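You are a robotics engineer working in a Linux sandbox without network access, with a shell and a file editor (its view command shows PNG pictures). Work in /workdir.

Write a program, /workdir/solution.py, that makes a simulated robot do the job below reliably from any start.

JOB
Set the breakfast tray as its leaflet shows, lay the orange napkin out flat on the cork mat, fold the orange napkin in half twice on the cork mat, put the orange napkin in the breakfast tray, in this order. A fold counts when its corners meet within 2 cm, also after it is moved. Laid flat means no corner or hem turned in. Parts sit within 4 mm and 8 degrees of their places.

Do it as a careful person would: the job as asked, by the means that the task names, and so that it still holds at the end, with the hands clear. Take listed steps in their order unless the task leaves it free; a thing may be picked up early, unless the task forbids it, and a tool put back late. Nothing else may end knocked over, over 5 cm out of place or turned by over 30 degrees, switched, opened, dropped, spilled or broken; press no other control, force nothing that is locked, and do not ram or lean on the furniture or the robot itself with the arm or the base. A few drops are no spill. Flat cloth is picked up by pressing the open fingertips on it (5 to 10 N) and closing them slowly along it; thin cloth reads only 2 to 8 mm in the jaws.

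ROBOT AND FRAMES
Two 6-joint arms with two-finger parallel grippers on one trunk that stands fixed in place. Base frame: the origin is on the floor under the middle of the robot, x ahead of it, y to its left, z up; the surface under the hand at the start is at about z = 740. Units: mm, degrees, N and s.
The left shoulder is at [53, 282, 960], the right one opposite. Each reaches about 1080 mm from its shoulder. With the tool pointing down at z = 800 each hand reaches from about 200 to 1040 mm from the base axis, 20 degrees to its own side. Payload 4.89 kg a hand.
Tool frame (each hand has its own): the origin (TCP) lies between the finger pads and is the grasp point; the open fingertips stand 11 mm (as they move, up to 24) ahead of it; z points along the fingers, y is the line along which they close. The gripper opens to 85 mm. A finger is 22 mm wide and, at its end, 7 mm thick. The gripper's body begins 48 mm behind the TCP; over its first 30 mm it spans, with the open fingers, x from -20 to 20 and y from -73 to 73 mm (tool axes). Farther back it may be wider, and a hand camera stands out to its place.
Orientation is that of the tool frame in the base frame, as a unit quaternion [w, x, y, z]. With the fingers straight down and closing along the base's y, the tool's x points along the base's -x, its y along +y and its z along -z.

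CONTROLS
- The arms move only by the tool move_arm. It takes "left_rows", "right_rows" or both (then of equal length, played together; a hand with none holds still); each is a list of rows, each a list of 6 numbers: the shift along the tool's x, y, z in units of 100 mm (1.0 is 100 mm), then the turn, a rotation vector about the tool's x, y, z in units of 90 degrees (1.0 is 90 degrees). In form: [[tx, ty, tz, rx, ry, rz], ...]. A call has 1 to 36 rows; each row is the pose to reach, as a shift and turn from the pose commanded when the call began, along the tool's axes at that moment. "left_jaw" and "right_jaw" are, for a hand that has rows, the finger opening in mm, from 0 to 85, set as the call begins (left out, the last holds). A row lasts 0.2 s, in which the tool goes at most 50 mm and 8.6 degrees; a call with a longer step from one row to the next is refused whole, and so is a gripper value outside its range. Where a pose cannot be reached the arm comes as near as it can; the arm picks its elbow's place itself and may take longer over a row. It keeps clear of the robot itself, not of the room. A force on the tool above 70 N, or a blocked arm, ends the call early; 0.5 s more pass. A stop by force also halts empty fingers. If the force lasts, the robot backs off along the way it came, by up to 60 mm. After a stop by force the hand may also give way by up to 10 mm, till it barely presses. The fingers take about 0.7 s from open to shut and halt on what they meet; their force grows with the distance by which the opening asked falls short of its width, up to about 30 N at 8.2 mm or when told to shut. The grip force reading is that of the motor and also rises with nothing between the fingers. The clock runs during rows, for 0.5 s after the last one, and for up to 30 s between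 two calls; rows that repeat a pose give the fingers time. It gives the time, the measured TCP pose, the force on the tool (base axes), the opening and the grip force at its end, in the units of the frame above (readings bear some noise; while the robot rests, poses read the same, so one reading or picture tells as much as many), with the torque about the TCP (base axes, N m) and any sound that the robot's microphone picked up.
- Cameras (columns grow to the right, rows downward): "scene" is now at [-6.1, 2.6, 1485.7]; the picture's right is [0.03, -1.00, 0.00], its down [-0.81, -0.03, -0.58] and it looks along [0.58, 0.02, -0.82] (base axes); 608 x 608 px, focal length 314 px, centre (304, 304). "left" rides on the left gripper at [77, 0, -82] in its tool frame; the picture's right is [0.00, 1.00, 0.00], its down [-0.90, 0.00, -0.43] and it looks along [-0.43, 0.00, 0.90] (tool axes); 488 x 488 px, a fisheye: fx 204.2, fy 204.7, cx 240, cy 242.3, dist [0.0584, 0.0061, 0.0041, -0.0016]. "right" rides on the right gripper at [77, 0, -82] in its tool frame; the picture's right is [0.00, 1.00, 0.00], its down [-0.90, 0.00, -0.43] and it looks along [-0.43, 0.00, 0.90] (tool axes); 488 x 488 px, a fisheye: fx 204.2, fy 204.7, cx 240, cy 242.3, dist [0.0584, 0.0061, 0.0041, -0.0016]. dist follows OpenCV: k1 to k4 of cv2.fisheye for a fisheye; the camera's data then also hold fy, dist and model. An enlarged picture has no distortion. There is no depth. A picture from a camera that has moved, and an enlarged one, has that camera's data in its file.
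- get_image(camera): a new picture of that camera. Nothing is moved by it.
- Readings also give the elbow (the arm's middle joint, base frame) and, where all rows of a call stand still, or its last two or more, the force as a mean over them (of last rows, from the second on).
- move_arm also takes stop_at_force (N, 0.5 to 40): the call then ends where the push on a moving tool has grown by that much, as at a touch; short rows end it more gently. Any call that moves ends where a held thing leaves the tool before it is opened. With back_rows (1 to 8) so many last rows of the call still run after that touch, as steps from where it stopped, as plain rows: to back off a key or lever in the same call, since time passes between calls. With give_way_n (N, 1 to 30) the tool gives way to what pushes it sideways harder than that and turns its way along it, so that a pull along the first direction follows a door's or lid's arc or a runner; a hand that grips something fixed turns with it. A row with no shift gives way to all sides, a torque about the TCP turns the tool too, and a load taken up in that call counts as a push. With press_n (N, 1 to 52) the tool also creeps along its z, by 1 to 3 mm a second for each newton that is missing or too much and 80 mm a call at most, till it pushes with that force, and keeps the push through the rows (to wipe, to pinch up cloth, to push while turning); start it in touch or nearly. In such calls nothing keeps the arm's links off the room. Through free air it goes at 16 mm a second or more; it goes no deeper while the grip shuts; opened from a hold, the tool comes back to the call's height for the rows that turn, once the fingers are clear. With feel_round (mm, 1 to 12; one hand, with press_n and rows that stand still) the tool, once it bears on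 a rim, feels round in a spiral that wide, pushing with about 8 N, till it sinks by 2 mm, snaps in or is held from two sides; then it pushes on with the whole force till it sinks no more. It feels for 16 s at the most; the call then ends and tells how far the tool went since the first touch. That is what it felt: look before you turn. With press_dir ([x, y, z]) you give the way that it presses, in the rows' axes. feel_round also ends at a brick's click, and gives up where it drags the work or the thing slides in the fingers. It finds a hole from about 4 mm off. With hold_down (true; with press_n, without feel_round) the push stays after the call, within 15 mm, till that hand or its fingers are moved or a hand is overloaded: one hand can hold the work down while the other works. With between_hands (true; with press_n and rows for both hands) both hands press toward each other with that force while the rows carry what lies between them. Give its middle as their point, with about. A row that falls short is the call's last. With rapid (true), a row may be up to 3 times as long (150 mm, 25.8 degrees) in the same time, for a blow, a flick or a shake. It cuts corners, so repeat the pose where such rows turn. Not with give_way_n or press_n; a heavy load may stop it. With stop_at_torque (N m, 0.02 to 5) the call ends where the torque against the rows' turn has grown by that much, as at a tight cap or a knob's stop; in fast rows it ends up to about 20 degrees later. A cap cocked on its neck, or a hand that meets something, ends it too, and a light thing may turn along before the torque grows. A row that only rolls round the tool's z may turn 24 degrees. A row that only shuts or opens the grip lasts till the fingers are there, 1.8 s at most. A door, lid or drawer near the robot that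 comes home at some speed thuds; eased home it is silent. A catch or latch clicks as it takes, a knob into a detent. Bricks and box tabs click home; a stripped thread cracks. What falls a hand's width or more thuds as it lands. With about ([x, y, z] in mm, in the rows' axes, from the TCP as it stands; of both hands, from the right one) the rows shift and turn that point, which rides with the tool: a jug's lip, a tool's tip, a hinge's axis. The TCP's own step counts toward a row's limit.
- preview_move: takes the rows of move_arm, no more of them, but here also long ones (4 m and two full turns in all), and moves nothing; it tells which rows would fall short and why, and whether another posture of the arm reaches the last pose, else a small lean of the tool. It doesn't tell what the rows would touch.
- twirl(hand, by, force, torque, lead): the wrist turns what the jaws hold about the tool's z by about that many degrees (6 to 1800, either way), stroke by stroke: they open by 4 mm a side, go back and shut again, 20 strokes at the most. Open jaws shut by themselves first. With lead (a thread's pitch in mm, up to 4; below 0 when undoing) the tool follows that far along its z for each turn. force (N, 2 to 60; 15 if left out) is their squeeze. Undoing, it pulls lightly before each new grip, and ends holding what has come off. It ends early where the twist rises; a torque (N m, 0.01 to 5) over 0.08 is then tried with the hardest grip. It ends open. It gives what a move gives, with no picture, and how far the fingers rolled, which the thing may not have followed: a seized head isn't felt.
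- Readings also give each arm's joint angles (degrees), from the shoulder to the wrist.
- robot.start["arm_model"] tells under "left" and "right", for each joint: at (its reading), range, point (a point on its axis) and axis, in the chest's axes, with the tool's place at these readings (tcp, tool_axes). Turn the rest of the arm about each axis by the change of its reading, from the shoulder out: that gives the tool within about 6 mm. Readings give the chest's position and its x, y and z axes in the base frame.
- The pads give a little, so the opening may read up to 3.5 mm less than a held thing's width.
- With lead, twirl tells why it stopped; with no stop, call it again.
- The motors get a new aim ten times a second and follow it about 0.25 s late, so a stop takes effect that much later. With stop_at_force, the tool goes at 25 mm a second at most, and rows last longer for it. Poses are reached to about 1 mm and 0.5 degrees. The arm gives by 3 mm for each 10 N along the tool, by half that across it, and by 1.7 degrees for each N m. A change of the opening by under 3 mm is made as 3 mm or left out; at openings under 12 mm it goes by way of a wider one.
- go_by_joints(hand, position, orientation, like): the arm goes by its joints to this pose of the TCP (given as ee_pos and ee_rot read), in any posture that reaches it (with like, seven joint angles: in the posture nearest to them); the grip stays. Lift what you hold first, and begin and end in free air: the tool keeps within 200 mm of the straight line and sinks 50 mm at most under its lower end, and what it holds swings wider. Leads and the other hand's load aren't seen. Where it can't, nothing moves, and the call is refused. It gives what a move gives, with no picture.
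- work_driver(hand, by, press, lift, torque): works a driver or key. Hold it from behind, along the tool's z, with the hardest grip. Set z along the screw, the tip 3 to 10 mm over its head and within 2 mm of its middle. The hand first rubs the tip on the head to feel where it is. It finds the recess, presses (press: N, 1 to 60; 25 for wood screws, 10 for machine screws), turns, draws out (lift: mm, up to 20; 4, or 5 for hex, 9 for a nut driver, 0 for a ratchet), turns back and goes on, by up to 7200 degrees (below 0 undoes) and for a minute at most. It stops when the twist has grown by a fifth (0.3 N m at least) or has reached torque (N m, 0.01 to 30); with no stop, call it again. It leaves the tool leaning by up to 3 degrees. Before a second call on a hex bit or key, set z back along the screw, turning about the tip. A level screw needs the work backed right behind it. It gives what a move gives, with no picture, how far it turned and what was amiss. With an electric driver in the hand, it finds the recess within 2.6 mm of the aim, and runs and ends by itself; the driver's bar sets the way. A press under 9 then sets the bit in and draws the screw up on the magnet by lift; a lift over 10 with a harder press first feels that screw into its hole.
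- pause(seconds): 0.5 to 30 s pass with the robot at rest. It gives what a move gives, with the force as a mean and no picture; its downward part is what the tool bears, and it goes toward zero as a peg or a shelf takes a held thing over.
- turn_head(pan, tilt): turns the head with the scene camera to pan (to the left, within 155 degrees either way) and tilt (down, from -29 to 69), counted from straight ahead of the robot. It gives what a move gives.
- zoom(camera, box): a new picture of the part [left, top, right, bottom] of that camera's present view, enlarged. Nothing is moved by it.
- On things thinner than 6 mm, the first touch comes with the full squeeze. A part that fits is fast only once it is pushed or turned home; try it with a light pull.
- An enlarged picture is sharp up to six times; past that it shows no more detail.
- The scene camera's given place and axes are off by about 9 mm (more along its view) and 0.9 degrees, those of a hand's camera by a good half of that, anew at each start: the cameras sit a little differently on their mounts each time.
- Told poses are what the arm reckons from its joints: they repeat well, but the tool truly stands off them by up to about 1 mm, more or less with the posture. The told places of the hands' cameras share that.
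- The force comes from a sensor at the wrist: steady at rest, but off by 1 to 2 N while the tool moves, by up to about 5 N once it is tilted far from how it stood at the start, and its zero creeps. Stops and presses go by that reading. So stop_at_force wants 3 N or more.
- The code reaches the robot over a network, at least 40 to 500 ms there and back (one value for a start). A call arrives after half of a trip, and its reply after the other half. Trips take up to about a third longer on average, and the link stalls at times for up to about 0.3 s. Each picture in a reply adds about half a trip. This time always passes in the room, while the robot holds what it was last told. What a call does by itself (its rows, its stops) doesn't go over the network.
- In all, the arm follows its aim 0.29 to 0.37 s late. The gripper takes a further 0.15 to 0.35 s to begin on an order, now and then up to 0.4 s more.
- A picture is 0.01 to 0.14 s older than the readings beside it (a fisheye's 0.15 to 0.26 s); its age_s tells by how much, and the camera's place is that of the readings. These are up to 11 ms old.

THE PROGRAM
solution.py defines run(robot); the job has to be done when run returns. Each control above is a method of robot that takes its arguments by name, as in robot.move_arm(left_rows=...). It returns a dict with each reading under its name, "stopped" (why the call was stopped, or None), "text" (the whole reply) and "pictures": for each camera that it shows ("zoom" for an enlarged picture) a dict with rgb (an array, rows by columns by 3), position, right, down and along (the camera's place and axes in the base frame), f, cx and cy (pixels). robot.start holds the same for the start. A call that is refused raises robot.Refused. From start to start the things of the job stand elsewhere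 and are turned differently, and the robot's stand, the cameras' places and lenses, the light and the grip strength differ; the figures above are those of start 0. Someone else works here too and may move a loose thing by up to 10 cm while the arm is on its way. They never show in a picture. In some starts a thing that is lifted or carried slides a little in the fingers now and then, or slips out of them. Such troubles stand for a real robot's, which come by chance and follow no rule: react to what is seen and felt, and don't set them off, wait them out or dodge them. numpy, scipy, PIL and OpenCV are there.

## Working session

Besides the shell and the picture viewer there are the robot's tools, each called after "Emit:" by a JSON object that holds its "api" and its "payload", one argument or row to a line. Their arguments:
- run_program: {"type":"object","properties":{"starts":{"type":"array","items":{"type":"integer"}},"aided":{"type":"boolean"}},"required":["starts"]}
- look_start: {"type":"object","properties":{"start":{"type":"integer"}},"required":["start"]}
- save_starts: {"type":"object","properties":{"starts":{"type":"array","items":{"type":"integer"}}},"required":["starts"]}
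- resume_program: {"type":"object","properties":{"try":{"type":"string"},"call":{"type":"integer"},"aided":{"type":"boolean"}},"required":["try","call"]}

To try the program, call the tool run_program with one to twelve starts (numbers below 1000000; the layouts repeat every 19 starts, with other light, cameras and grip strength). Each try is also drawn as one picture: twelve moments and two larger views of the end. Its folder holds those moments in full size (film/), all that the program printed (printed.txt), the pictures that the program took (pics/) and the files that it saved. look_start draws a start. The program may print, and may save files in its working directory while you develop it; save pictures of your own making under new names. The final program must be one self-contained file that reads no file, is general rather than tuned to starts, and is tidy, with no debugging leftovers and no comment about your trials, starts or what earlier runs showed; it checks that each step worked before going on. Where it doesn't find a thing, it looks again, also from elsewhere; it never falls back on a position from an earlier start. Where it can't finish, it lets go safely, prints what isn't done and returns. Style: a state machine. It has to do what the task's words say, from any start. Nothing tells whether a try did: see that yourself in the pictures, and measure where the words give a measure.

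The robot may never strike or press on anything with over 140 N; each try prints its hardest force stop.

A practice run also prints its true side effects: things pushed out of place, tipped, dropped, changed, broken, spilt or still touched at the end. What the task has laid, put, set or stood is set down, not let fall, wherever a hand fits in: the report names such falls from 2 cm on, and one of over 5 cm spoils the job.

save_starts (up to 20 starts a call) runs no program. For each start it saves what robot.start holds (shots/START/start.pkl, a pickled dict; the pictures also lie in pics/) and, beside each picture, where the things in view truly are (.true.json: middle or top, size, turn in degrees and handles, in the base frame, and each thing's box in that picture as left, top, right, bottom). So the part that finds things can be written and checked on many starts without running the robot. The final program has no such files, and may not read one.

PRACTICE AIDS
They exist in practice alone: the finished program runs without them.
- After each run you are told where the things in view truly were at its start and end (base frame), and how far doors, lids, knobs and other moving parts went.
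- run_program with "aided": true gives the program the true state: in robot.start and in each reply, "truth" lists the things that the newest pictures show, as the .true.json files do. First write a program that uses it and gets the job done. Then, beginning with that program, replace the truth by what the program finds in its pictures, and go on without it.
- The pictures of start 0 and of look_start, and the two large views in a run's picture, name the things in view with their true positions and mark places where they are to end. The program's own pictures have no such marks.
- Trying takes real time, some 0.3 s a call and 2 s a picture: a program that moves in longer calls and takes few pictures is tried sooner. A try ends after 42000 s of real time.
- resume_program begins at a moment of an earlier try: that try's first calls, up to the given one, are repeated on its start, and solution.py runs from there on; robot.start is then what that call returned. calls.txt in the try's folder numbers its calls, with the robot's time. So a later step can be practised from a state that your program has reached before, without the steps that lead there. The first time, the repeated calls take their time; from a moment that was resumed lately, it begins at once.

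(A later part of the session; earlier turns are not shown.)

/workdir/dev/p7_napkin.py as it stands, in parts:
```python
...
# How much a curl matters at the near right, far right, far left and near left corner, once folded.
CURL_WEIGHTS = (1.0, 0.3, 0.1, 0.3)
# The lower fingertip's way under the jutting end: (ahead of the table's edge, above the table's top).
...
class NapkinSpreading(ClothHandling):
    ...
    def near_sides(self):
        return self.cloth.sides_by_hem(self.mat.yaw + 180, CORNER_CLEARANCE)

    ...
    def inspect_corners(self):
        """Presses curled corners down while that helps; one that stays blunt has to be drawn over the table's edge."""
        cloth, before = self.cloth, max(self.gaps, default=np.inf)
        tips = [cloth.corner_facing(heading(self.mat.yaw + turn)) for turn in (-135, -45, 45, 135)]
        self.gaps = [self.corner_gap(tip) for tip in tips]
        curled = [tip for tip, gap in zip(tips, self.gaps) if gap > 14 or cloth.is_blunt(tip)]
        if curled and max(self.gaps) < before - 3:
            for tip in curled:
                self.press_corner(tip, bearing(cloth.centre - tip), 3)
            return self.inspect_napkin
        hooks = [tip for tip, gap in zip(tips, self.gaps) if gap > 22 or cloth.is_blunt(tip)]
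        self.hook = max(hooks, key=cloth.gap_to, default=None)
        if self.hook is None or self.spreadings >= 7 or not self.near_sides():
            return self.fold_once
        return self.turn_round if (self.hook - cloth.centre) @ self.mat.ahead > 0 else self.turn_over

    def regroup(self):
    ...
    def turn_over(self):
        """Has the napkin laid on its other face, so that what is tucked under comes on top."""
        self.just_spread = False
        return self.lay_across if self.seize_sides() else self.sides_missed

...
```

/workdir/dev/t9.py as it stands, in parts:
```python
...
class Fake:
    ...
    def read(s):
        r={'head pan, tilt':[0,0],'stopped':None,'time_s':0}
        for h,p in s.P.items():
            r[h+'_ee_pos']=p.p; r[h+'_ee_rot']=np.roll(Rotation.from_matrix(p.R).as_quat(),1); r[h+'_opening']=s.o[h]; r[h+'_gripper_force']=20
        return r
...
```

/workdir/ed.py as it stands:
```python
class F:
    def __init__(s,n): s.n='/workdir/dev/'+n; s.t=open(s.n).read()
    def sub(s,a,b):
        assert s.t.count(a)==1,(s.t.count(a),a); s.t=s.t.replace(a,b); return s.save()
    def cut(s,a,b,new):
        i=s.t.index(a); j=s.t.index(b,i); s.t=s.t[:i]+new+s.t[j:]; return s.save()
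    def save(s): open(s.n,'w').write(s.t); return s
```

```bash
cd /workdir; cat dev/p4_cloth.py; cat dev/t55.py
```

```text
# ------------------------------------------------------------------ napkin

NAPKIN_SIDE = 292.0

# inward: the bearing that halves the corner's angle; index: its place on the outline.
Corner = namedtuple("Corner", "tip inward angle index", defaults=(180.0, 0))


class Cloth:
    """The napkin's outline on the mat's level, as points 1 mm apart that run anticlockwise."""

    def __init__(self, outline, view=None):
        self.view = view
        closed = np.vstack([outline, outline[:1]])
        if cv2.contourArea(np.float32(outline[:, :2]), oriented=True) < 0:
            closed = closed[::-1]
        along = np.r_[0, np.cumsum(norm(np.diff(closed, axis=0)))]
        self.outline = np.column_stack([np.interp(np.arange(along[-1]), along, c) for c in closed.T])
        flat = np.float32(self.outline[:, :2])
        moments = cv2.moments(flat)
        self.area = moments["m00"]
        self.centre = vec(moments["m10"] / self.area, moments["m01"] / self.area, outline[0, 2])

    def stretch(self, index, first, last):
        return self.outline[(index + np.linspace(first, last, abs(last - first) + 1).astype(int)) % len(self.outline)]

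    def bends(self, span=24):
        """The inner angle at each point of the outline."""
        before, after = (np.roll(self.outline, k, axis=0) - self.outline for k in (span, -span))
        return (bearing(before) - bearing(after)) % 360

    def corner(self, index):
        tip = self.outline[index]
        sides = [unit(self.stretch(index, 22 * k, 40 * k).mean(0) - self.stretch(index, 4 * k, 22 * k).mean(0))
                 for k in (-1, 1)]
        inward = unit(np.cross(UP, sides[1] - sides[0]))
        near = self.stretch(index, -10, 10)
        tip = tip + inward * ((near - tip) @ inward).min()
        return Corner(tip, bearing(inward), abs(wrap(bearing(sides[0]) - bearing(sides[1]))), index)

    def corners(self, widest=125):
        bends = self.bends()
        sharpest = np.min([np.roll(bends, k) for k in range(-18, 19)], axis=0)
        return [self.corner(index) for index in np.flatnonzero((bends == sharpest) & (bends < widest))]

    def farthest_corner(self, direction):
        """The corner that stands out most that way; sharp ones count as farther."""
        return self.corner(int(np.argmax(self.outline @ direction - 0.4 * np.maximum(self.bends(), 95))))

    def along_from(self, corner, distance):
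        """The point of the outline that far on from a corner."""
        index = (corner.index + int(distance)) % len(self.outline)
        first, *_, last = near = self.stretch(index, -25, 25)
        return Corner(near[10:-10].mean(0), bearing(last - first) + 90, self.bends(32)[index], index)

    def sides_by_hem(self, facing, depth):
        """Both sides' points at a depth from a whole, straight hem that faces roughly that way; or None."""
        turns = facing + np.arange(-60, 61)
        reach = heading(turns) @ self.outline.T
        depths = reach.max(1, keepdims=True) - reach
        best = np.argmax(np.maximum(14 - depths, 0).sum(1))
        hem = depths[best][depths[best] < 14]
        near = depths[best] - np.median(hem) < depth
        ends = [self.along_from(self.corner(index), 0) for index in np.flatnonzero(near != np.roll(near, 1))]
        if len(hem) < 0.65 * NAPKIN_SIDE or len(ends) != 2 or self.area < 0.48 * NAPKIN_SIDE ** 2:
            return None
        square = all(abs(wrap(end.inward - turns[best] - 90, 180.0)) < 22 for end in ends)
        return ends if square and -32 < norm(ends[0].tip - ends[1].tip) - NAPKIN_SIDE < 22 else None

    def frame(self):
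        """The corners, in turn, where the straight parts of a four-sided outline would meet."""
        yaw = cv2.minAreaRect(np.float32(self.outline[:, :2]))[2]
        marks = sorted(int(np.argmax(self.outline @ heading(yaw + turn))) for turn in (45, 135, 225, 315))
        lines = []
        for mark, length in zip(marks, np.diff(marks, append=marks[0] + len(self.outline))):
            side = self.stretch(mark, int(0.12 * length), int(0.88 * length) + 2)
            dx, dy, x, y = cv2.fitLine(np.float32(side[:, :2]), cv2.DIST_L1, 0, 0.01, 0.01).ravel()
            lines.append(vec(-dy, dx, dy * x - dx * y))
        crossings = np.cross(np.roll(lines, 1, axis=0), lines)
        return np.array([at_height(p / (p[2] or 1e-9), self.centre[2]) for p in crossings])

    def gap_to(self, point):
        return norm(self.outline - point).min()

    def is_blunt(self, corner):
        """Whether a corner is cut off by a fold, rather than pointed."""
        outward = unit(corner - self.centre)
        reach = self.outline @ outward
        return np.ptp(self.outline[reach > reach.max() - 6] @ np.cross(UP, outward)) > 29

    def shading(self, plan):
        """How fast the brightness changes over a plan, per mm; and which of its cells the cloth covers."""
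        shade = np.log(self.view.sample(Colours(self.view.rgb).light, plan.points) + 10)
        cells = np.int32((self.outline - plan.origin)[:, :2] / plan.step)
        return (np.hypot(*np.gradient(cv2.GaussianBlur(shade, (0, 0), plan.step ** -0.67), plan.step)),
                cv2.fillPoly(np.zeros(shade.shape, np.uint8), [cells], 1))

    def ridges(self):
        """The area of the shadow lines that flaps and rumples draw well inside the outline."""
        steep, inside = self.shading(Plan(self.centre, 170))
        steep = steep[cv2.erode(inside, disc(20)) > 0]
        return np.sum(steep > max(0.03, 3.5 * np.median(steep)))

    def fanning(self, outward):
        """How far the smooth top layer stays behind the outermost one, at the corner that faces `outward`."""
        tip = self.outline[np.argmax(self.outline @ outward)]
        plan, radius = Plan(tip - 20 * outward, 30, 0.25), 5.0
        (steep, inside), inner = self.shading(plan), norm(plan.points - tip + 35 * outward) < 8
        smooth = inside & (steep < max(0.014, 3.5 * np.median(steep[inner])))
        patches = cv2.connectedComponents(cv2.erode(smooth, disc(radius / plan.step)))[1]
        top = plan.points[patches == np.bincount(patches[inner], patches[inner] > 0).argmax()]
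        return norm(tip - top[np.argmax(top @ outward)] - radius * np.sqrt(2) * outward)

    def measures(self, short, long, bluntness):
        """Whether the outline is a rectangle with sides in these ranges and no corner cut off by more."""
        frame = self.frame()
        lengths = np.sort(norm(frame - np.roll(frame, 1, axis=0)))
        return (short[0] < lengths[0] and lengths[1] < short[1] and long[0] < lengths[2] and lengths[3] < long[1]
                and abs(norm(frame[0] - frame[2]) - norm(frame[1] - frame[3])) < 20
                and max(map(self.gap_to, frame)) < bluntness
                and self.area > 0.96 * cv2.contourArea(np.float32(frame[:, :2])))

    def is_neat(self, short, long, bluntness):
        return self.measures(short, long, bluntness) and self.ridges() < 700

    def edge_near(self, point, inward):
        """The point, shifted along the bearing `inward` onto the outline."""
        nearby = self.outline[np.argsort(norm(self.outline - point))[:40]].mean(0)
        return Corner(point + (nearby - point) @ heading(inward) * heading(inward), inward)

    def middles(self):
        """The middles of the four sides, in turn."""
        tips = [self.outline[np.argmax(self.outline @ (corner - self.centre))] for corner in self.frame()]
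        return [self.edge_near((first + last) / 2, bearing(last - first) + 90)
                for first, last in zip(tips, np.roll(tips, -1, axis=0))]

    def side_facing(self, direction):
        return max(self.middles(), key=lambda middle: middle.tip @ direction)

    def corner_facing(self, direction):
        return max(self.frame(), key=lambda corner: corner @ direction)


def find_cloth(view, around, half, rack=None):
    """The largest orange patch within `half` of a place, the red-brown rack left out; or None."""
    plan = Plan(around, half, half / 500)
    mask = view.sample(255 * Colours(view.rgb).mask(-5, 24.5, 0.28), plan.points) > 127
    if rack:
        mask &= rack.outside_by(plan.points) > 8
    mask = cv2.morphologyEx(np.uint8(mask), cv2.MORPH_CLOSE, disc(2))
    found = outlines(cv2.morphologyEx(mask, cv2.MORPH_OPEN, disc(2)))
    if not found or cv2.contourArea(found[0]) * plan.step ** 2 < (half / 5) ** 2 + 250:
        return None
    return Cloth(plan.point(found[0][::4, 0]), view)

import glob,re,pickle,numpy as np,os,json,sys
rows=[];turns=[]
for f in sorted(sum([glob.glob('runs/%s_*/log.txt'%r) for r in sys.argv[1:]],[])):
    d=os.path.dirname(f)
    if not os.path.exists(d+'/cal.pkl'): continue
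    m=pickle.load(open(d+'/cal.pkl','rb'))[1]
    nap=None; cur=None; gaps=None; pend=None; flatz=None
    for l in open(f):
        if l.startswith('     nap'): nap=np.array(json.loads(l[9:l.rindex(']')+1]))+.5
        elif l.startswith('STATE'):
            st=l.split()[1]
            if st=='turn_over': pend=(d[5:].replace('_start',':'),(nap[:,2]-744).astype(int),gaps); gaps=None
        elif l.startswith('GAPS'): gaps=json.loads(l[l.index('['):l.index(']')+1])  # FR FL NL NR
        elif l.startswith('TURN'):
            t=int(l.split()[1]); g=np.roll(np.roll(gaps,1),-t//90)  # NR FR FL NL
            cur=dict(s=d[5:].replace('_start',':'),g=g,L10=m[0]<500,over=pend is not None)
            if pend: turns.append((*pend,(nap[:,2]-744).astype(int),gaps)); pend=None
        elif l.startswith('RESULT') and cur:
            k=l.split()[1]; cur[k]=np.linalg.norm(nap[:,None]-nap,axis=2).max()
            if k=='fold_twice' and not cur['L10']: rows.append(cur)
for r in rows: r['m']=r.get('press_top_corner',r['fold_twice']); r['w']=max(r['m'],r.get('check_served',0)); r['k']=np.sort(r['g'])[::-1]; r['k3']=max(r['g'][[0,1,3]])
rows.sort(key=lambda r:-r['k3'])
print(len(rows),'NR FR FL NL mat/served')
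print(' | '.join('%s%s %.0f/%.0f'%(str(r['g']).replace('  ',' '),'o'*r['over'],r['m'],r.get('check_served',0)) for r in rows))
for t in turns: print(*t)
```

```bash
cd /workdir; python3 dev/t55.py 073 078 079 081
```

```text
50 NR FR FL NL mat/served
[ 6 6 13 27]o 57/54 | [ 6 21 5 9] 10/21 | [ 9 11 14 21] 18/19 | [ 5 20 15 15] 13/6 | [14 8 8 19]o 12/11 | [ 1 18 11 13] 12/8 | [ 5 18 15 18] 30/31 | [ 9 2 15 17] 13/10 | [ 4 17 17 11] 12/7 | [ 5 16 8 10] 14/8 | [ 5 16 10 15] 12/6 | [ 4 16 13 7] 10/13 | [ 8 13 13 16] 12/10 | [ 4 15 6 7] 11/5 | [ 5 13 19 15] 11/9 | [11 3 17 14] 13/13 | [ 4 14 11 7] 14/10 | [ 6 8 5 14] 6/6 | [ 6 14 4 3] 34/9 | [ 9 10 6 14] 13/14 | [ 3 12 10 13] 10/4 | [ 9 12 12 13] 12/13 | [ 5 13 10 5] 16/13 | [13 11 5 9] 17/16 | [ 5 6 13 12] 9/11 | [ 6 12 9 10] 6/6 | [ 4 12 13 10] 12/5 | [ 8 12 10 3] 18/9 | [ 5 12 6 4] 24/29 | [ 2 11 9 12] 14/0 | [ 7 9 6 11] 6/14 | [ 7 10 7 11] 6/10 | [ 5 11 8 5] 18/7 | [ 3 10 5 7] 17/16 | [ 5 10 9 6] 11/19 | [ 5 10 11 7]o 18/0 | [ 6 9 14 9]o 13/9 | [7 8 5 9] 12/8 | [4 8 7 9] 13/13 | [9 6 9 4] 9/7 | [ 5 9 17 9] 8/7 | [ 4 7 10 8] 9/10 | [3 7 9 8]o 15/6 | [8 4 7 4] 5/6 | [7 7 4 1] 13/13 | [ 7 7 11 5] 17/11 | [ 7 3 12 4] 10/10 | [ 4 3 15 7] 10/6 | [4 6 9 5] 13/0 | [ 6 5 13 2] 6/11
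073:142 [0 0 0 9] None [7 0 2 0] [14, 9, 6, 9]
078:212 [ 0 12  3  0] [7, 38, 11, 6] [ 8 22  0  3] [6, 6, 13, 27]
078:238 [1 0 2 0] [8, 10, 5, 17] [4 7 0 6] [11, 8, 9, 10]
078:276 [0 0 0 0] None [11  8  4  4] [7, 16, 13, 12]
078:276 [20  8  1  3] [7, 16, 13, 12] [0 0 0 0] [8, 8, 6, 6]
078:295 [7 1 2 0] None [9 1 4 0] [9, 13, 7, 10]
078:295 [ 0  2  1 12] [9, 13, 7, 10] [7 0 0 0] [5, 15, 13, 3]
079:314 [9 0 8 3] [12, 3, 13, 19] [0 1 0 5] [13, 7, 4, 3]
079:316 [0 0 0 0] None [5 2 0 1] [7, 9, 8, 3]
079:319 [16 17  2  8] [29, 44, 4, 12] [0 0 0 0] [10, 11, 7, 5]
081:355 [ 0 12  0  3] [6, 10, 5, 22] [10  0  1  0] [14, 8, 8, 19]
```

```bash
cd /workdir; cat > ed82.py <<'EOF'
from ed import F
F('p7_napkin.py').sub('''        if self.hook is None or self.spreadings >= 7 or not self.near_sides():
            return self.fold_once
        return self.turn_round if (self.hook - cloth.centre) @ self.mat.ahead > 0 else self.turn_over
''','''        if self.spreadings >= 7 or not self.near_sides():
            return self.fold_once
        if self.hook is None:
            return self.turn_over if max(self.gaps) > 17 and self.spreadings < 4 else self.fold_once
        return self.turn_round if (self.hook - cloth.centre) @ self.mat.ahead > 0 else self.turn_over
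''').sub('''"""Has the napkin laid on its other face, so that what is tucked under comes on top."""''',
'''"""Has the napkin laid on its other face: what is tucked under comes on top, and what curls up lies flat."""''').sub(
'CURL_WEIGHTS = (1.0, 0.3, 0.1, 0.3)','CURL_WEIGHTS = (1.0, 0.3, 0.1, 0.4)')
EOF
python3 ed82.py; ./fin; python3 -c "import ast;ast.parse(open('solution.py').read())"; python3 -m pyflakes solution.py 2>&1 | head; grep -n "max(self.gaps) > 17" solution.py; awk 'length>125' solution.py | wc -l; mkdir -p keep/dev082; cp dev/p*.py solution.py keep/dev082/
```

```text
python3.13: No module named pyflakes
1720:            return self.turn_over if max(self.gaps) > 17 and self.spreadings < 4 else self.fold_once
0
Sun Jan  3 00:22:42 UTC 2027
```

Emit:
{"api": "run_program", "payload": {
  "starts": [361,362,363,364,365,366,367,368,369,370,371,372]
}}

```text
start 361: the program ran to its end; ended at 782 s after 349 calls; force stops 0; side effects: none; picture: runs/082_start361/film.png
truly, at the start (base frame, mm): egg cup middle [620.0, -327.0, 763.0], turned -99.0 degrees; boiled egg middle [646.0, -480.0, 767.0], turned 27.0 degrees; salt pot middle [620.0, -168.0, 768.0], turned 9.0 degrees; pepper pot middle [616.0, -104.0, 768.0], turned 99.0 degrees; little jam jar middle [578.0, -243.0, 762.0], turned 9.0 degrees; orange napkin middle [728.0, 420.0, 760.0], its own corners [[690.0, 433.0, 743.0], [741.0, 335.0, 743.0], [768.0, 535.0, 752.0], [696.0, 510.0, 740.0]], 22% lying open; cork mat top [763.0, 125.0, 743.0], turned -90.0 degrees; breakfast tray top [788.0, -220.0, 746.0], turned -90.0 degrees; egg ring middle [606.0, -402.0, 746.0], turned -90.0 degrees; breakfast tray middle [788.0, -260.0, 752.0], turned -90.0 degrees
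truly, at the end (base frame, mm): egg cup middle [866.0, -380.0, 769.0], turned -100.0 degrees; boiled egg middle [866.0, -381.0, 797.0], turned 24.0 degrees; salt pot middle [755.0, -379.0, 774.0], turned 4.0 degrees; pepper pot middle [701.0, -379.0, 774.0], turned 99.0 degrees; little jam jar middle [810.0, -380.0, 768.0], turned 10.0 degrees; orange napkin middle [793.0, -215.0, 749.0], its own corners [[768.0, -117.0, 747.0], [769.0, -119.0, 748.0], [766.0, -124.0, 750.0], [772.0, -124.0, 750.0]], 26% lying open; cork mat top [763.0, 125.0, 743.0], turned -90.0 degrees; breakfast tray top [786.0, -220.0, 746.0], turned -90.0 degrees; rack post middle [643.0, 870.0, 872.0], turned -90.0 degrees; egg ring middle [606.0, -402.0, 746.0], turned -90.0 degrees

start 362: the program ran to its end; ended at 719 s after 337 calls; force stops 0; side effects: none; picture: runs/082_start362/film.png
truly, at the start (base frame, mm): egg cup middle [499.0, -271.0, 763.0], turned -81.0 degrees; boiled egg middle [518.0, -383.0, 771.0], turned -94.0 degrees; salt pot middle [513.0, -181.0, 768.0], turned -163.0 degrees; pepper pot middle [530.0, -61.0, 768.0], turned -5.0 degrees; little jam jar middle [514.0, -456.0, 762.0], turned 66.0 degrees; orange napkin middle [657.0, 455.0, 758.0], its own corners [[615.0, 467.0, 745.0], [640.0, 379.0, 741.0], [657.0, 536.0, 756.0], [643.0, 545.0, 741.0]], 20% lying open; cork mat top [663.0, 175.0, 743.0], turned -90.0 degrees; breakfast tray top [688.0, -170.0, 746.0], turned -90.0 degrees; egg ring middle [518.0, -383.0, 746.0], turned -94.0 degrees; breakfast tray middle [688.0, -210.0, 752.0], turned -90.0 degrees
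truly, at the end (base frame, mm): egg cup middle [767.0, -329.0, 769.0], turned -80.0 degrees; boiled egg middle [767.0, -329.0, 797.0], turned -94.0 degrees; salt pot middle [655.0, -328.0, 774.0], turned -163.0 degrees; pepper pot middle [602.0, -328.0, 774.0], turned -5.0 degrees; little jam jar middle [710.0, -328.0, 768.0], turned 65.0 degrees; orange napkin middle [677.0, -164.0, 749.0], its own corners [[628.0, -80.0, 749.0], [630.0, -78.0, 750.0], [627.0, -78.0, 751.0], [628.0, -80.0, 748.0]], 26% lying open; cork mat top [663.0, 175.0, 743.0], turned -90.0 degrees; breakfast tray top [687.0, -170.0, 746.0], turned -90.0 degrees; egg ring middle [518.0, -382.0, 746.0], turned -94.0 degrees; brownie middle [588.0, -762.0, 762.0], turned -87.0 degrees; rack post middle [543.0, 920.0, 872.0], turned -90.0 degrees; rack post middle [613.0, 920.0, 872.0], turned -90.0 degrees

start 363: the program ran to its end; ended at 681 s after 356 calls; force stops 0; side effects: none; picture: runs/082_start363/film.png
truly, at the start (base frame, mm): egg cup middle [447.0, -326.0, 763.0], turned 118.0 degrees; boiled egg middle [447.0, -642.0, 767.0], turned 97.0 degrees; salt pot middle [469.0, -488.0, 768.0], turned 155.0 degrees; pepper pot middle [407.0, -242.0, 768.0], turned 135.0 degrees; little jam jar middle [456.0, -409.0, 762.0], turned 104.0 degrees; orange napkin middle [592.0, 258.0, 761.0], its own corners [[566.0, 282.0, 741.0], [604.0, 178.0, 743.0], [542.0, 284.0, 741.0], [581.0, 364.0, 741.0]], 19% lying open; cork mat top [613.0, -25.0, 743.0], turned -90.0 degrees; breakfast tray top [638.0, -370.0, 746.0], turned -90.0 degrees; breakfast tray middle [638.0, -410.0, 752.0], turned -90.0 degrees; egg ring middle [456.0, -552.0, 746.0], turned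 -90.0 degrees; breakfast tray leaflet middle [922.0, -429.0, 873.0], turned -83.0 degrees
truly, at the end (base frame, mm): egg cup middle [717.0, -530.0, 769.0], turned 118.0 degrees; boiled egg middle [717.0, -530.0, 797.0], turned 101.0 degrees; salt pot middle [605.0, -530.0, 774.0], turned 155.0 degrees; pepper pot middle [552.0, -529.0, 774.0], turned 134.0 degrees; little jam jar middle [659.0, -530.0, 768.0], turned 102.0 degrees; orange napkin middle [614.0, -387.0, 749.0], its own corners [[549.0, -313.0, 749.0], [559.0, -325.0, 754.0], [548.0, -316.0, 750.0], [548.0, -320.0, 747.0]], 25% lying open; cork mat top [613.0, -25.0, 743.0], turned -90.0 degrees; breakfast tray top [637.0, -370.0, 746.0], turned -90.0 degrees; rack post middle [493.0, 720.0, 872.0], turned -90.0 degrees; rack post middle [563.0, 720.0, 872.0], turned -90.0 degrees; rack post middle [633.0, 720.0, 872.0], turned -90.0 degrees; egg ring middle [456.0, -552.0, 746.0], turned -90.0 degrees; rack post middle [703.0, 720.0, 872.0], turned -90.0 degrees

start 364: the program ran to its end; ended at 276 s after 180 calls; force stops 0; side effects: none; picture: runs/082_start364/film.png
truly, at the start (base frame, mm): egg cup middle [571.0, -322.0, 763.0], turned 68.0 degrees; boiled egg middle [648.0, -474.0, 771.0], turned -109.0 degrees; salt pot middle [564.0, -122.0, 768.0], turned -96.0 degrees; pepper pot middle [552.0, -204.0, 768.0], turned -65.0 degrees; little jam jar middle [555.0, -532.0, 762.0], turned -89.0 degrees; orange napkin middle [789.0, 430.0, 760.0], its own corners [[772.0, 451.0, 741.0], [757.0, 347.0, 742.0], [908.0, 485.0, 741.0], [836.0, 514.0, 741.0]], 26% lying open; cork mat top [713.0, 125.0, 743.0], turned -90.0 degrees; breakfast tray top [738.0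, -220.0, 746.0], turned -90.0 degrees; breakfast tray middle [738.0, -260.0, 752.0], turned -90.0 degrees; egg ring middle [648.0, -474.0, 746.0], turned -109.0 degrees
truly, at the end (base frame, mm): egg cup middle [819.0, -378.0, 769.0], turned 57.0 degrees; boiled egg middle [819.0, -378.0, 797.0], turned -108.0 degrees; salt pot middle [525.0, -157.0, 768.0], turned -100.0 degrees; pepper pot middle [552.0, -204.0, 768.0], turned -65.0 degrees; little jam jar middle [761.0, -379.0, 768.0], turned -89.0 degrees; orange napkin middle [789.0, 430.0, 760.0], its own corners [[772.0, 451.0, 741.0], [757.0, 347.0, 742.0], [908.0, 485.0, 741.0], [836.0, 514.0, 741.0]], 26% lying open; cork mat top [713.0, 125.0, 743.0], turned -90.0 degrees; breakfast tray top [738.0, -220.0, 746.0], turned -90.0 degrees; rack post middle [593.0, 870.0, 872.0], turned -90.0 degrees; egg ring middle [648.0, -474.0, 746.0], turned -109.0 degrees; rack post middle [663.0, 870.0, 872.0], turned -90.0 degrees
Stopped: could not tell the salt from the pepper. Not done: set the tray, lay the napkin out flat, fold the napkin twice, put the napkin in the tray.

start 365: the program ran to its end; ended at 674 s after 331 calls; force stops 0; side effects: none; picture: runs/082_start365/film.png
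truly, at the start (base frame, mm): egg cup middle [506.0, -329.0, 763.0], turned -80.0 degrees; boiled egg middle [517.0, -405.0, 771.0], turned -71.0 degrees; salt pot middle [478.0, -104.0, 768.0], turned 72.0 degrees; pepper pot middle [606.0, -481.0, 768.0], turned 123.0 degrees; little jam jar middle [509.0, -222.0, 762.0], turned -91.0 degrees; orange napkin middle [657.0, 467.0, 762.0], its own corners [[654.0, 504.0, 741.0], [619.0, 389.0, 741.0], [645.0, 459.0, 795.0], [721.0, 576.0, 741.0]], 23% lying open; cork mat top [663.0, 125.0, 743.0], turned -90.0 degrees; breakfast tray top [688.0, -220.0, 746.0], turned -90.0 degrees; breakfast tray middle [688.0, -260.0, 752.0], turned -90.0 degrees; egg ring middle [517.0, -405.0, 746.0], turned -71.0 degrees; breakfast tray leaflet middle [961.0, -266.0, 873.0], turned -96.0 degrees
truly, at the end (base frame, mm): egg cup middle [767.0, -379.0, 769.0], turned -80.0 degrees; boiled egg middle [767.0, -379.0, 797.0], turned -71.0 degrees; salt pot middle [655.0, -379.0, 774.0], turned 72.0 degrees; pepper pot middle [603.0, -379.0, 774.0], turned 123.0 degrees; little jam jar middle [709.0, -379.0, 768.0], turned -91.0 degrees; orange napkin middle [686.0, -227.0, 750.0], its own corners [[639.0, -145.0, 747.0], [637.0, -144.0, 751.0], [634.0, -143.0, 753.0], [634.0, -144.0, 754.0]], 25% lying open; cork mat top [663.0, 125.0, 743.0], turned -90.0 degrees; breakfast tray top [687.0, -220.0, 746.0], turned -90.0 degrees; rack post middle [613.0, 870.0, 872.0], turned -90.0 degrees; egg ring middle [517.0, -405.0, 746.0], turned -71.0 degrees; brownie middle [588.0, -812.0, 762.0], turned -87.0 degrees

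start 366: the program ran to its end; ended at 1204 s after 568 calls; force stops 0; side effects: none; picture: runs/082_start366/film.png
truly, at the start (base frame, mm): egg cup middle [664.0, -596.0, 763.0], turned -92.0 degrees; boiled egg middle [548.0, -504.0, 771.0], turned -95.0 degrees; salt pot middle [573.0, -223.0, 768.0], turned 11.0 degrees; pepper pot middle [561.0, -445.0, 768.0], turned 94.0 degrees; little jam jar middle [560.0, -346.0, 762.0], turned -82.0 degrees; orange napkin middle [692.0, 333.0, 762.0], its own corners [[673.0, 370.0, 742.0], [653.0, 260.0, 742.0], [642.0, 349.0, 786.0], [725.0, 424.0, 741.0]], 18% lying open; cork mat top [713.0, 25.0, 743.0], turned -90.0 degrees; breakfast tray top [738.0, -320.0, 746.0], turned -90.0 degrees; breakfast tray middle [738.0, -360.0, 752.0], turned -90.0 degrees; egg ring middle [548.0, -504.0, 746.0], turned -95.0 degrees; breakfast tray leaflet middle [1000.0, -387.0, 873.0], turned -82.0 degrees
truly, at the end (base frame, mm): egg cup middle [817.0, -481.0, 769.0], turned -93.0 degrees; boiled egg middle [817.0, -481.0, 797.0], turned -130.0 degrees; salt pot middle [705.0, -481.0, 774.0], turned 10.0 degrees; pepper pot middle [652.0, -480.0, 774.0], turned 94.0 degrees; little jam jar middle [759.0, -480.0, 768.0], turned -81.0 degrees; orange napkin middle [719.0, -331.0, 749.0], its own corners [[656.0, -257.0, 760.0], [660.0, -257.0, 747.0], [660.0, -254.0, 748.0], [657.0, -254.0, 747.0]], 26% lying open; cork mat top [713.0, 25.0, 743.0], turned -90.0 degrees; breakfast tray top [737.0, -320.0, 746.0], turned -90.0 degrees; rack post middle [593.0, 770.0, 872.0], turned -90.0 degrees; rack post middle [663.0, 770.0, 872.0], turned -90.0 degrees; egg ring middle [548.0, -504.0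, 746.0], turned -95.0 degrees; rack post middle [733.0, 770.0, 872.0], turned -90.0 degrees

start 367: the program ran to its end; ended at 927 s after 466 calls; force stops 0; side effects: none; picture: runs/082_start367/film.png
truly, at the start (base frame, mm): egg cup middle [621.0, -342.0, 763.0], turned 27.0 degrees; boiled egg middle [601.0, -432.0, 771.0], turned -120.0 degrees; salt pot middle [612.0, -111.0, 768.0], turned -59.0 degrees; pepper pot middle [629.0, -175.0, 768.0], turned 30.0 degrees; little jam jar middle [602.0, -254.0, 762.0], turned -90.0 degrees; orange napkin middle [739.0, 422.0, 762.0], its own corners [[727.0, 463.0, 741.0], [718.0, 347.0, 740.0], [724.0, 442.0, 770.0], [795.0, 525.0, 741.0]], 20% lying open; cork mat top [763.0, 125.0, 743.0], turned -90.0 degrees; breakfast tray top [788.0, -220.0, 746.0], turned -90.0 degrees; breakfast tray middle [788.0, -260.0, 752.0], turned -90.0 degrees; egg ring middle [601.0, -432.0, 746.0], turned -120.0 degrees; breakfast tray leaflet middle [1060.0, -267.0, 873.0], turned -92.0 degrees
truly, at the end (base frame, mm): egg cup middle [868.0, -379.0, 769.0], turned 18.0 degrees; boiled egg middle [869.0, -379.0, 797.0], turned -130.0 degrees; salt pot middle [757.0, -379.0, 774.0], turned -58.0 degrees; pepper pot middle [703.0, -379.0, 774.0], turned 32.0 degrees; little jam jar middle [811.0, -380.0, 768.0], turned -90.0 degrees; orange napkin middle [768.0, -232.0, 749.0], its own corners [[704.0, -158.0, 751.0], [702.0, -157.0, 752.0], [700.0, -159.0, 753.0], [705.0, -159.0, 747.0]], 26% lying open; cork mat top [763.0, 125.0, 743.0], turned -90.0 degrees; breakfast tray top [787.0, -220.0, 746.0], turned -90.0 degrees; egg ring middle [601.0, -432.0, 746.0], turned -120.0 degrees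; rack post middle [643.0, 870.0, 872.0], turned -90.0 degrees

start 368: the program ran to its end; ended at 693 s after 346 calls; force stops 0; side effects: none; picture: runs/082_start368/film.png
truly, at the start (base frame, mm): egg cup middle [556.0, -425.0, 763.0], turned -90.0 degrees; boiled egg middle [548.0, -316.0, 767.0], turned 102.0 degrees; salt pot middle [523.0, -228.0, 768.0], turned -170.0 degrees; pepper pot middle [577.0, -231.0, 768.0], turned 34.0 degrees; little jam jar middle [612.0, -629.0, 762.0], turned -178.0 degrees; orange napkin middle [715.0, 349.0, 760.0], its own corners [[705.0, 367.0, 741.0], [676.0, 255.0, 743.0], [681.0, 328.0, 787.0], [772.0, 451.0, 741.0]], 22% lying open; cork mat top [713.0, 25.0, 743.0], turned -90.0 degrees; breakfast tray top [738.0, -320.0, 746.0], turned -90.0 degrees; egg ring middle [556.0, -502.0, 746.0], turned -90.0 degrees; breakfast tray middle [738.0, -360.0, 752.0], turned -90.0 degrees
truly, at the end (base frame, mm): egg cup middle [818.0, -480.0, 769.0], turned -95.0 degrees; boiled egg middle [818.0, -480.0, 797.0], turned 102.0 degrees; salt pot middle [706.0, -479.0, 774.0], turned -169.0 degrees; pepper pot middle [653.0, -480.0, 774.0], turned 34.0 degrees; little jam jar middle [760.0, -480.0, 768.0], turned -179.0 degrees; orange napkin middle [719.0, -329.0, 749.0], its own corners [[659.0, -255.0, 754.0], [653.0, -258.0, 755.0], [651.0, -263.0, 754.0], [657.0, -253.0, 747.0]], 26% lying open; cork mat top [713.0, 25.0, 743.0], turned -90.0 degrees; breakfast tray top [738.0, -320.0, 746.0], turned -90.0 degrees; rack post middle [593.0, 770.0, 872.0], turned -90.0 degrees; rack post middle [663.0, 770.0, 872.0], turned -90.0 degrees; egg ring middle [556.0, -502.0, 746.0],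 turned -90.0 degrees; rack post middle [733.0, 770.0, 872.0], turned -90.0 degrees

start 369: the program ran to its end; ended at 1246 s after 566 calls; force stops 0; side effects: none; picture: runs/082_start369/film.png
truly, at the start (base frame, mm): egg cup middle [520.0, -323.0, 763.0], turned -87.0 degrees; boiled egg middle [601.0, -479.0, 767.0], turned 123.0 degrees; salt pot middle [511.0, -108.0, 768.0], turned 157.0 degrees; pepper pot middle [503.0, -186.0, 768.0], turned -158.0 degrees; little jam jar middle [469.0, -261.0, 762.0], turned 178.0 degrees; orange napkin middle [660.0, 465.0, 761.0], its own corners [[627.0, 489.0, 742.0], [660.0, 382.0, 741.0], [742.0, 443.0, 750.0], [662.0, 570.0, 741.0]], 22% lying open; cork mat top [663.0, 125.0, 743.0], turned -90.0 degrees; breakfast tray top [688.0, -220.0, 746.0], turned -90.0 degrees; breakfast tray middle [688.0, -260.0, 752.0], turned -90.0 degrees; egg ring middle [506.0, -402.0, 746.0], turned -90.0 degrees
truly, at the end (base frame, mm): egg cup middle [771.0, -379.0, 769.0], turned -98.0 degrees; boiled egg middle [771.0, -379.0, 797.0], turned 123.0 degrees; salt pot middle [657.0, -380.0, 774.0], turned 158.0 degrees; pepper pot middle [604.0, -379.0, 774.0], turned -158.0 degrees; little jam jar middle [711.0, -380.0, 768.0], turned 178.0 degrees; orange napkin middle [670.0, -231.0, 749.0], its own corners [[607.0, -159.0, 747.0], [606.0, -160.0, 747.0], [603.0, -162.0, 752.0], [602.0, -157.0, 750.0]], 27% lying open; cork mat top [663.0, 125.0, 743.0], turned -90.0 degrees; breakfast tray top [688.0, -220.0, 746.0], turned -90.0 degrees; rack post middle [543.0, 870.0, 872.0], turned -90.0 degrees; rack post middle [613.0, 870.0, 872.0], turned -90.0 degrees; egg ring middle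 [506.0, -402.0, 746.0], turned -90.0 degrees; brownie middle [588.0, -812.0, 762.0], turned -87.0 degrees

start 370: the program ran to its end; ended at 842 s after 381 calls; force stops 0; side effects: none; picture: runs/082_start370/film.png
truly, at the start (base frame, mm): egg cup middle [645.0, -373.0, 763.0], turned -8.0 degrees; boiled egg middle [673.0, -515.0, 767.0], turned -106.0 degrees; salt pot middle [653.0, -188.0, 768.0], turned 72.0 degrees; pepper pot middle [759.0, -527.0, 768.0], turned 44.0 degrees; little jam jar middle [667.0, -300.0, 762.0], turned 73.0 degrees; orange napkin middle [785.0, 366.0, 763.0], its own corners [[781.0, 395.0, 741.0], [769.0, 280.0, 742.0], [754.0, 336.0, 786.0], [818.0, 465.0, 741.0]], 19% lying open; cork mat top [813.0, 75.0, 743.0], turned -90.0 degrees; breakfast tray top [838.0, -270.0, 746.0], turned -90.0 degrees; egg ring middle [656.0, -452.0, 746.0], turned -90.0 degrees; breakfast tray middle [838.0, -310.0, 752.0], turned -90.0 degrees
truly, at the end (base frame, mm): egg cup middle [918.0, -429.0, 769.0], turned -17.0 degrees; boiled egg middle [918.0, -429.0, 797.0], turned -105.0 degrees; salt pot middle [808.0, -430.0, 774.0], turned 72.0 degrees; pepper pot middle [754.0, -428.0, 774.0], turned 36.0 degrees; little jam jar middle [861.0, -428.0, 768.0], turned 78.0 degrees; orange napkin middle [844.0, -261.0, 749.0], its own corners [[809.0, -170.0, 755.0], [807.0, -168.0, 748.0], [807.0, -167.0, 747.0], [807.0, -176.0, 755.0]], 26% lying open; cork mat top [813.0, 75.0, 743.0], turned -90.0 degrees; breakfast tray top [838.0, -270.0, 746.0], turned -90.0 degrees; rack post middle [693.0, 820.0, 872.0], turned -90.0 degrees

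start 371: the program ran to its end; ended at 1236 s after 520 calls; force stops 0; side effects: none; picture: runs/082_start371/film.png
truly, at the start (base frame, mm): egg cup middle [304.0, -320.0, 763.0], turned -86.0 degrees; boiled egg middle [357.0, -513.0, 767.0], turned -100.0 degrees; salt pot middle [276.0, -90.0, 768.0], turned -67.0 degrees; pepper pot middle [273.0, -212.0, 768.0], turned 132.0 degrees; little jam jar middle [332.0, -235.0, 762.0], turned -95.0 degrees; orange napkin middle [419.0, 458.0, 762.0], its own corners [[398.0, 476.0, 741.0], [432.0, 374.0, 743.0], [368.0, 499.0, 754.0], [419.0, 560.0, 741.0]], 17% lying open; cork mat top [463.0, 125.0, 743.0], turned -90.0 degrees; breakfast tray top [488.0, -220.0, 746.0], turned -90.0 degrees; breakfast tray leaflet middle [796.0, -89.0, 873.0], turned -82.0 degrees; breakfast tray middle [488.0, -260.0, 752.0], turned -90.0 degrees
truly, at the end (base frame, mm): egg cup middle [568.0, -380.0, 769.0], turned -86.0 degrees; boiled egg middle [569.0, -380.0, 797.0], turned -100.0 degrees; salt pot middle [456.0, -380.0, 774.0], turned -66.0 degrees; pepper pot middle [403.0, -379.0, 774.0], turned 102.0 degrees; little jam jar middle [510.0, -379.0, 768.0], turned -96.0 degrees; orange napkin middle [476.0, -216.0, 749.0], its own corners [[456.0, -121.0, 759.0], [460.0, -119.0, 760.0], [461.0, -120.0, 752.0], [463.0, -120.0, 751.0]], 27% lying open; cork mat top [463.0, 125.0, 743.0], turned -90.0 degrees; breakfast tray top [487.0, -220.0, 746.0], turned -90.0 degrees; lemon square middle [488.0, -812.0, 762.0], turned -92.0 degrees; brownie middle [388.0, -812.0, 762.0], turned -87.0 degrees; rack post middle [553.0, 870.0, 872.0], turned -90.0 degrees; cooling board middle [438.0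, -855.0, 745.0], turned -90.0 degrees; egg ring middle [306.0, -402.0, 746.0], turned -90.0 degrees

start 372: the program ran to its end; ended at 866 s after 408 calls; force stops 0; side effects: none; picture: runs/082_start372/film.png
truly, at the start (base frame, mm): egg cup middle [749.0, -420.0, 763.0], turned -77.0 degrees; boiled egg middle [675.0, -278.0, 767.0], turned -47.0 degrees; salt pot middle [633.0, -57.0, 768.0], turned -101.0 degrees; pepper pot middle [627.0, -119.0, 768.0], turned -100.0 degrees; little jam jar middle [645.0, -186.0, 762.0], turned -13.0 degrees; orange napkin middle [843.0, 474.0, 759.0], its own corners [[812.0, 479.0, 743.0], [851.0, 384.0, 742.0], [792.0, 528.0, 764.0], [805.0, 546.0, 741.0]], 20% lying open; cork mat top [813.0, 175.0, 743.0], turned -90.0 degrees; breakfast tray top [838.0, -170.0, 746.0], turned -90.0 degrees; egg ring middle [656.0, -352.0, 746.0], turned -90.0 degrees; breakfast tray middle [838.0, -210.0, 752.0], turned -90.0 degrees
truly, at the end (base frame, mm): egg cup middle [920.0, -330.0, 769.0], turned -27.0 degrees; boiled egg middle [920.0, -330.0, 797.0], turned -46.0 degrees; salt pot middle [807.0, -329.0, 774.0], turned -132.0 degrees; pepper pot middle [755.0, -329.0, 774.0], turned -100.0 degrees; little jam jar middle [862.0, -330.0, 768.0], turned -4.0 degrees; orange napkin middle [815.0, -184.0, 750.0], its own corners [[755.0, -110.0, 749.0], [752.0, -111.0, 754.0], [753.0, -110.0, 756.0], [751.0, -112.0, 749.0]], 26% lying open; cork mat top [813.0, 175.0, 743.0], turned -90.0 degrees; breakfast tray top [838.0, -170.0, 746.0], turned -90.0 degrees
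```

```bash
cd /workdir; ls runs/082_start364/pics | grep png | tr '\n' ' '; grep -n "salt" dev/p6_tray.py dev/p3_parts.py
```

```text
000_left.png 000_right.png 000_scene.png 002_left.png 005_right.png 006_zoom.png 008_zoom.png 011_zoom.png 012_zoom.png 014_zoom.png 015_zoom.png 018_zoom.png 019_zoom.png 022_zoom.png 023_zoom.png 024_zoom.png 025_zoom.png 026_zoom.png 027_zoom.png 028_zoom.png 029_zoom.png 030_zoom.png 033_zoom.png 035_zoom.png 041_zoom.png 044_zoom.png 046_zoom.png 048_zoom.png 066_zoom.png 069_zoom.png 071_zoom.png 078_zoom.png 081_zoom.png 083_zoom.png 086_zoom.png 091_zoom.png 093_zoom.png 094_zoom.png 095_zoom.png 097_zoom.png 098_zoom.png 099_zoom.png 100_zoom.png 101_zoom.png 102_zoom.png 103_zoom.png 106_zoom.png 108_zoom.png 110_zoom.png 118_zoom.png 120_zoom.png 122_zoom.png 125_zoom.png 144_zoom.png 146_zoom.png 148_zoom.png 150_zoom.png 153_zoom.png 161_zoom.png 163_zoom.png 165_zoom.png 167_zoom.png 170_zoom.png 172_zoom.png 174_zoom.png 177_zoom.png 179_zoom.png 181_zoom.png 183_zoom.png 186_zoom.png 188_zoom.png 190_zoom.png 192_zoom.png 195_zoom.png 197_zoom.png 199_zoom.png 201_zoom.png 204_zoom.png 206_zoom.png 208_zoom.png dev/p6_tray.py:122:        return self.tell_salt if len(feet) > 1 else self.pick_part
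dev/p6_tray.py:141:    def tell_salt(self):
dev/p6_tray.py:142:        """Looks at both pots from the side; the paler one holds the salt."""
dev/p6_tray.py:143:        self.attempt("tell the salt from the pepper", 8)
dev/p3_parts.py:10:    Part("salt pot", "pot", 25.0, -31.0, 0.0),
```

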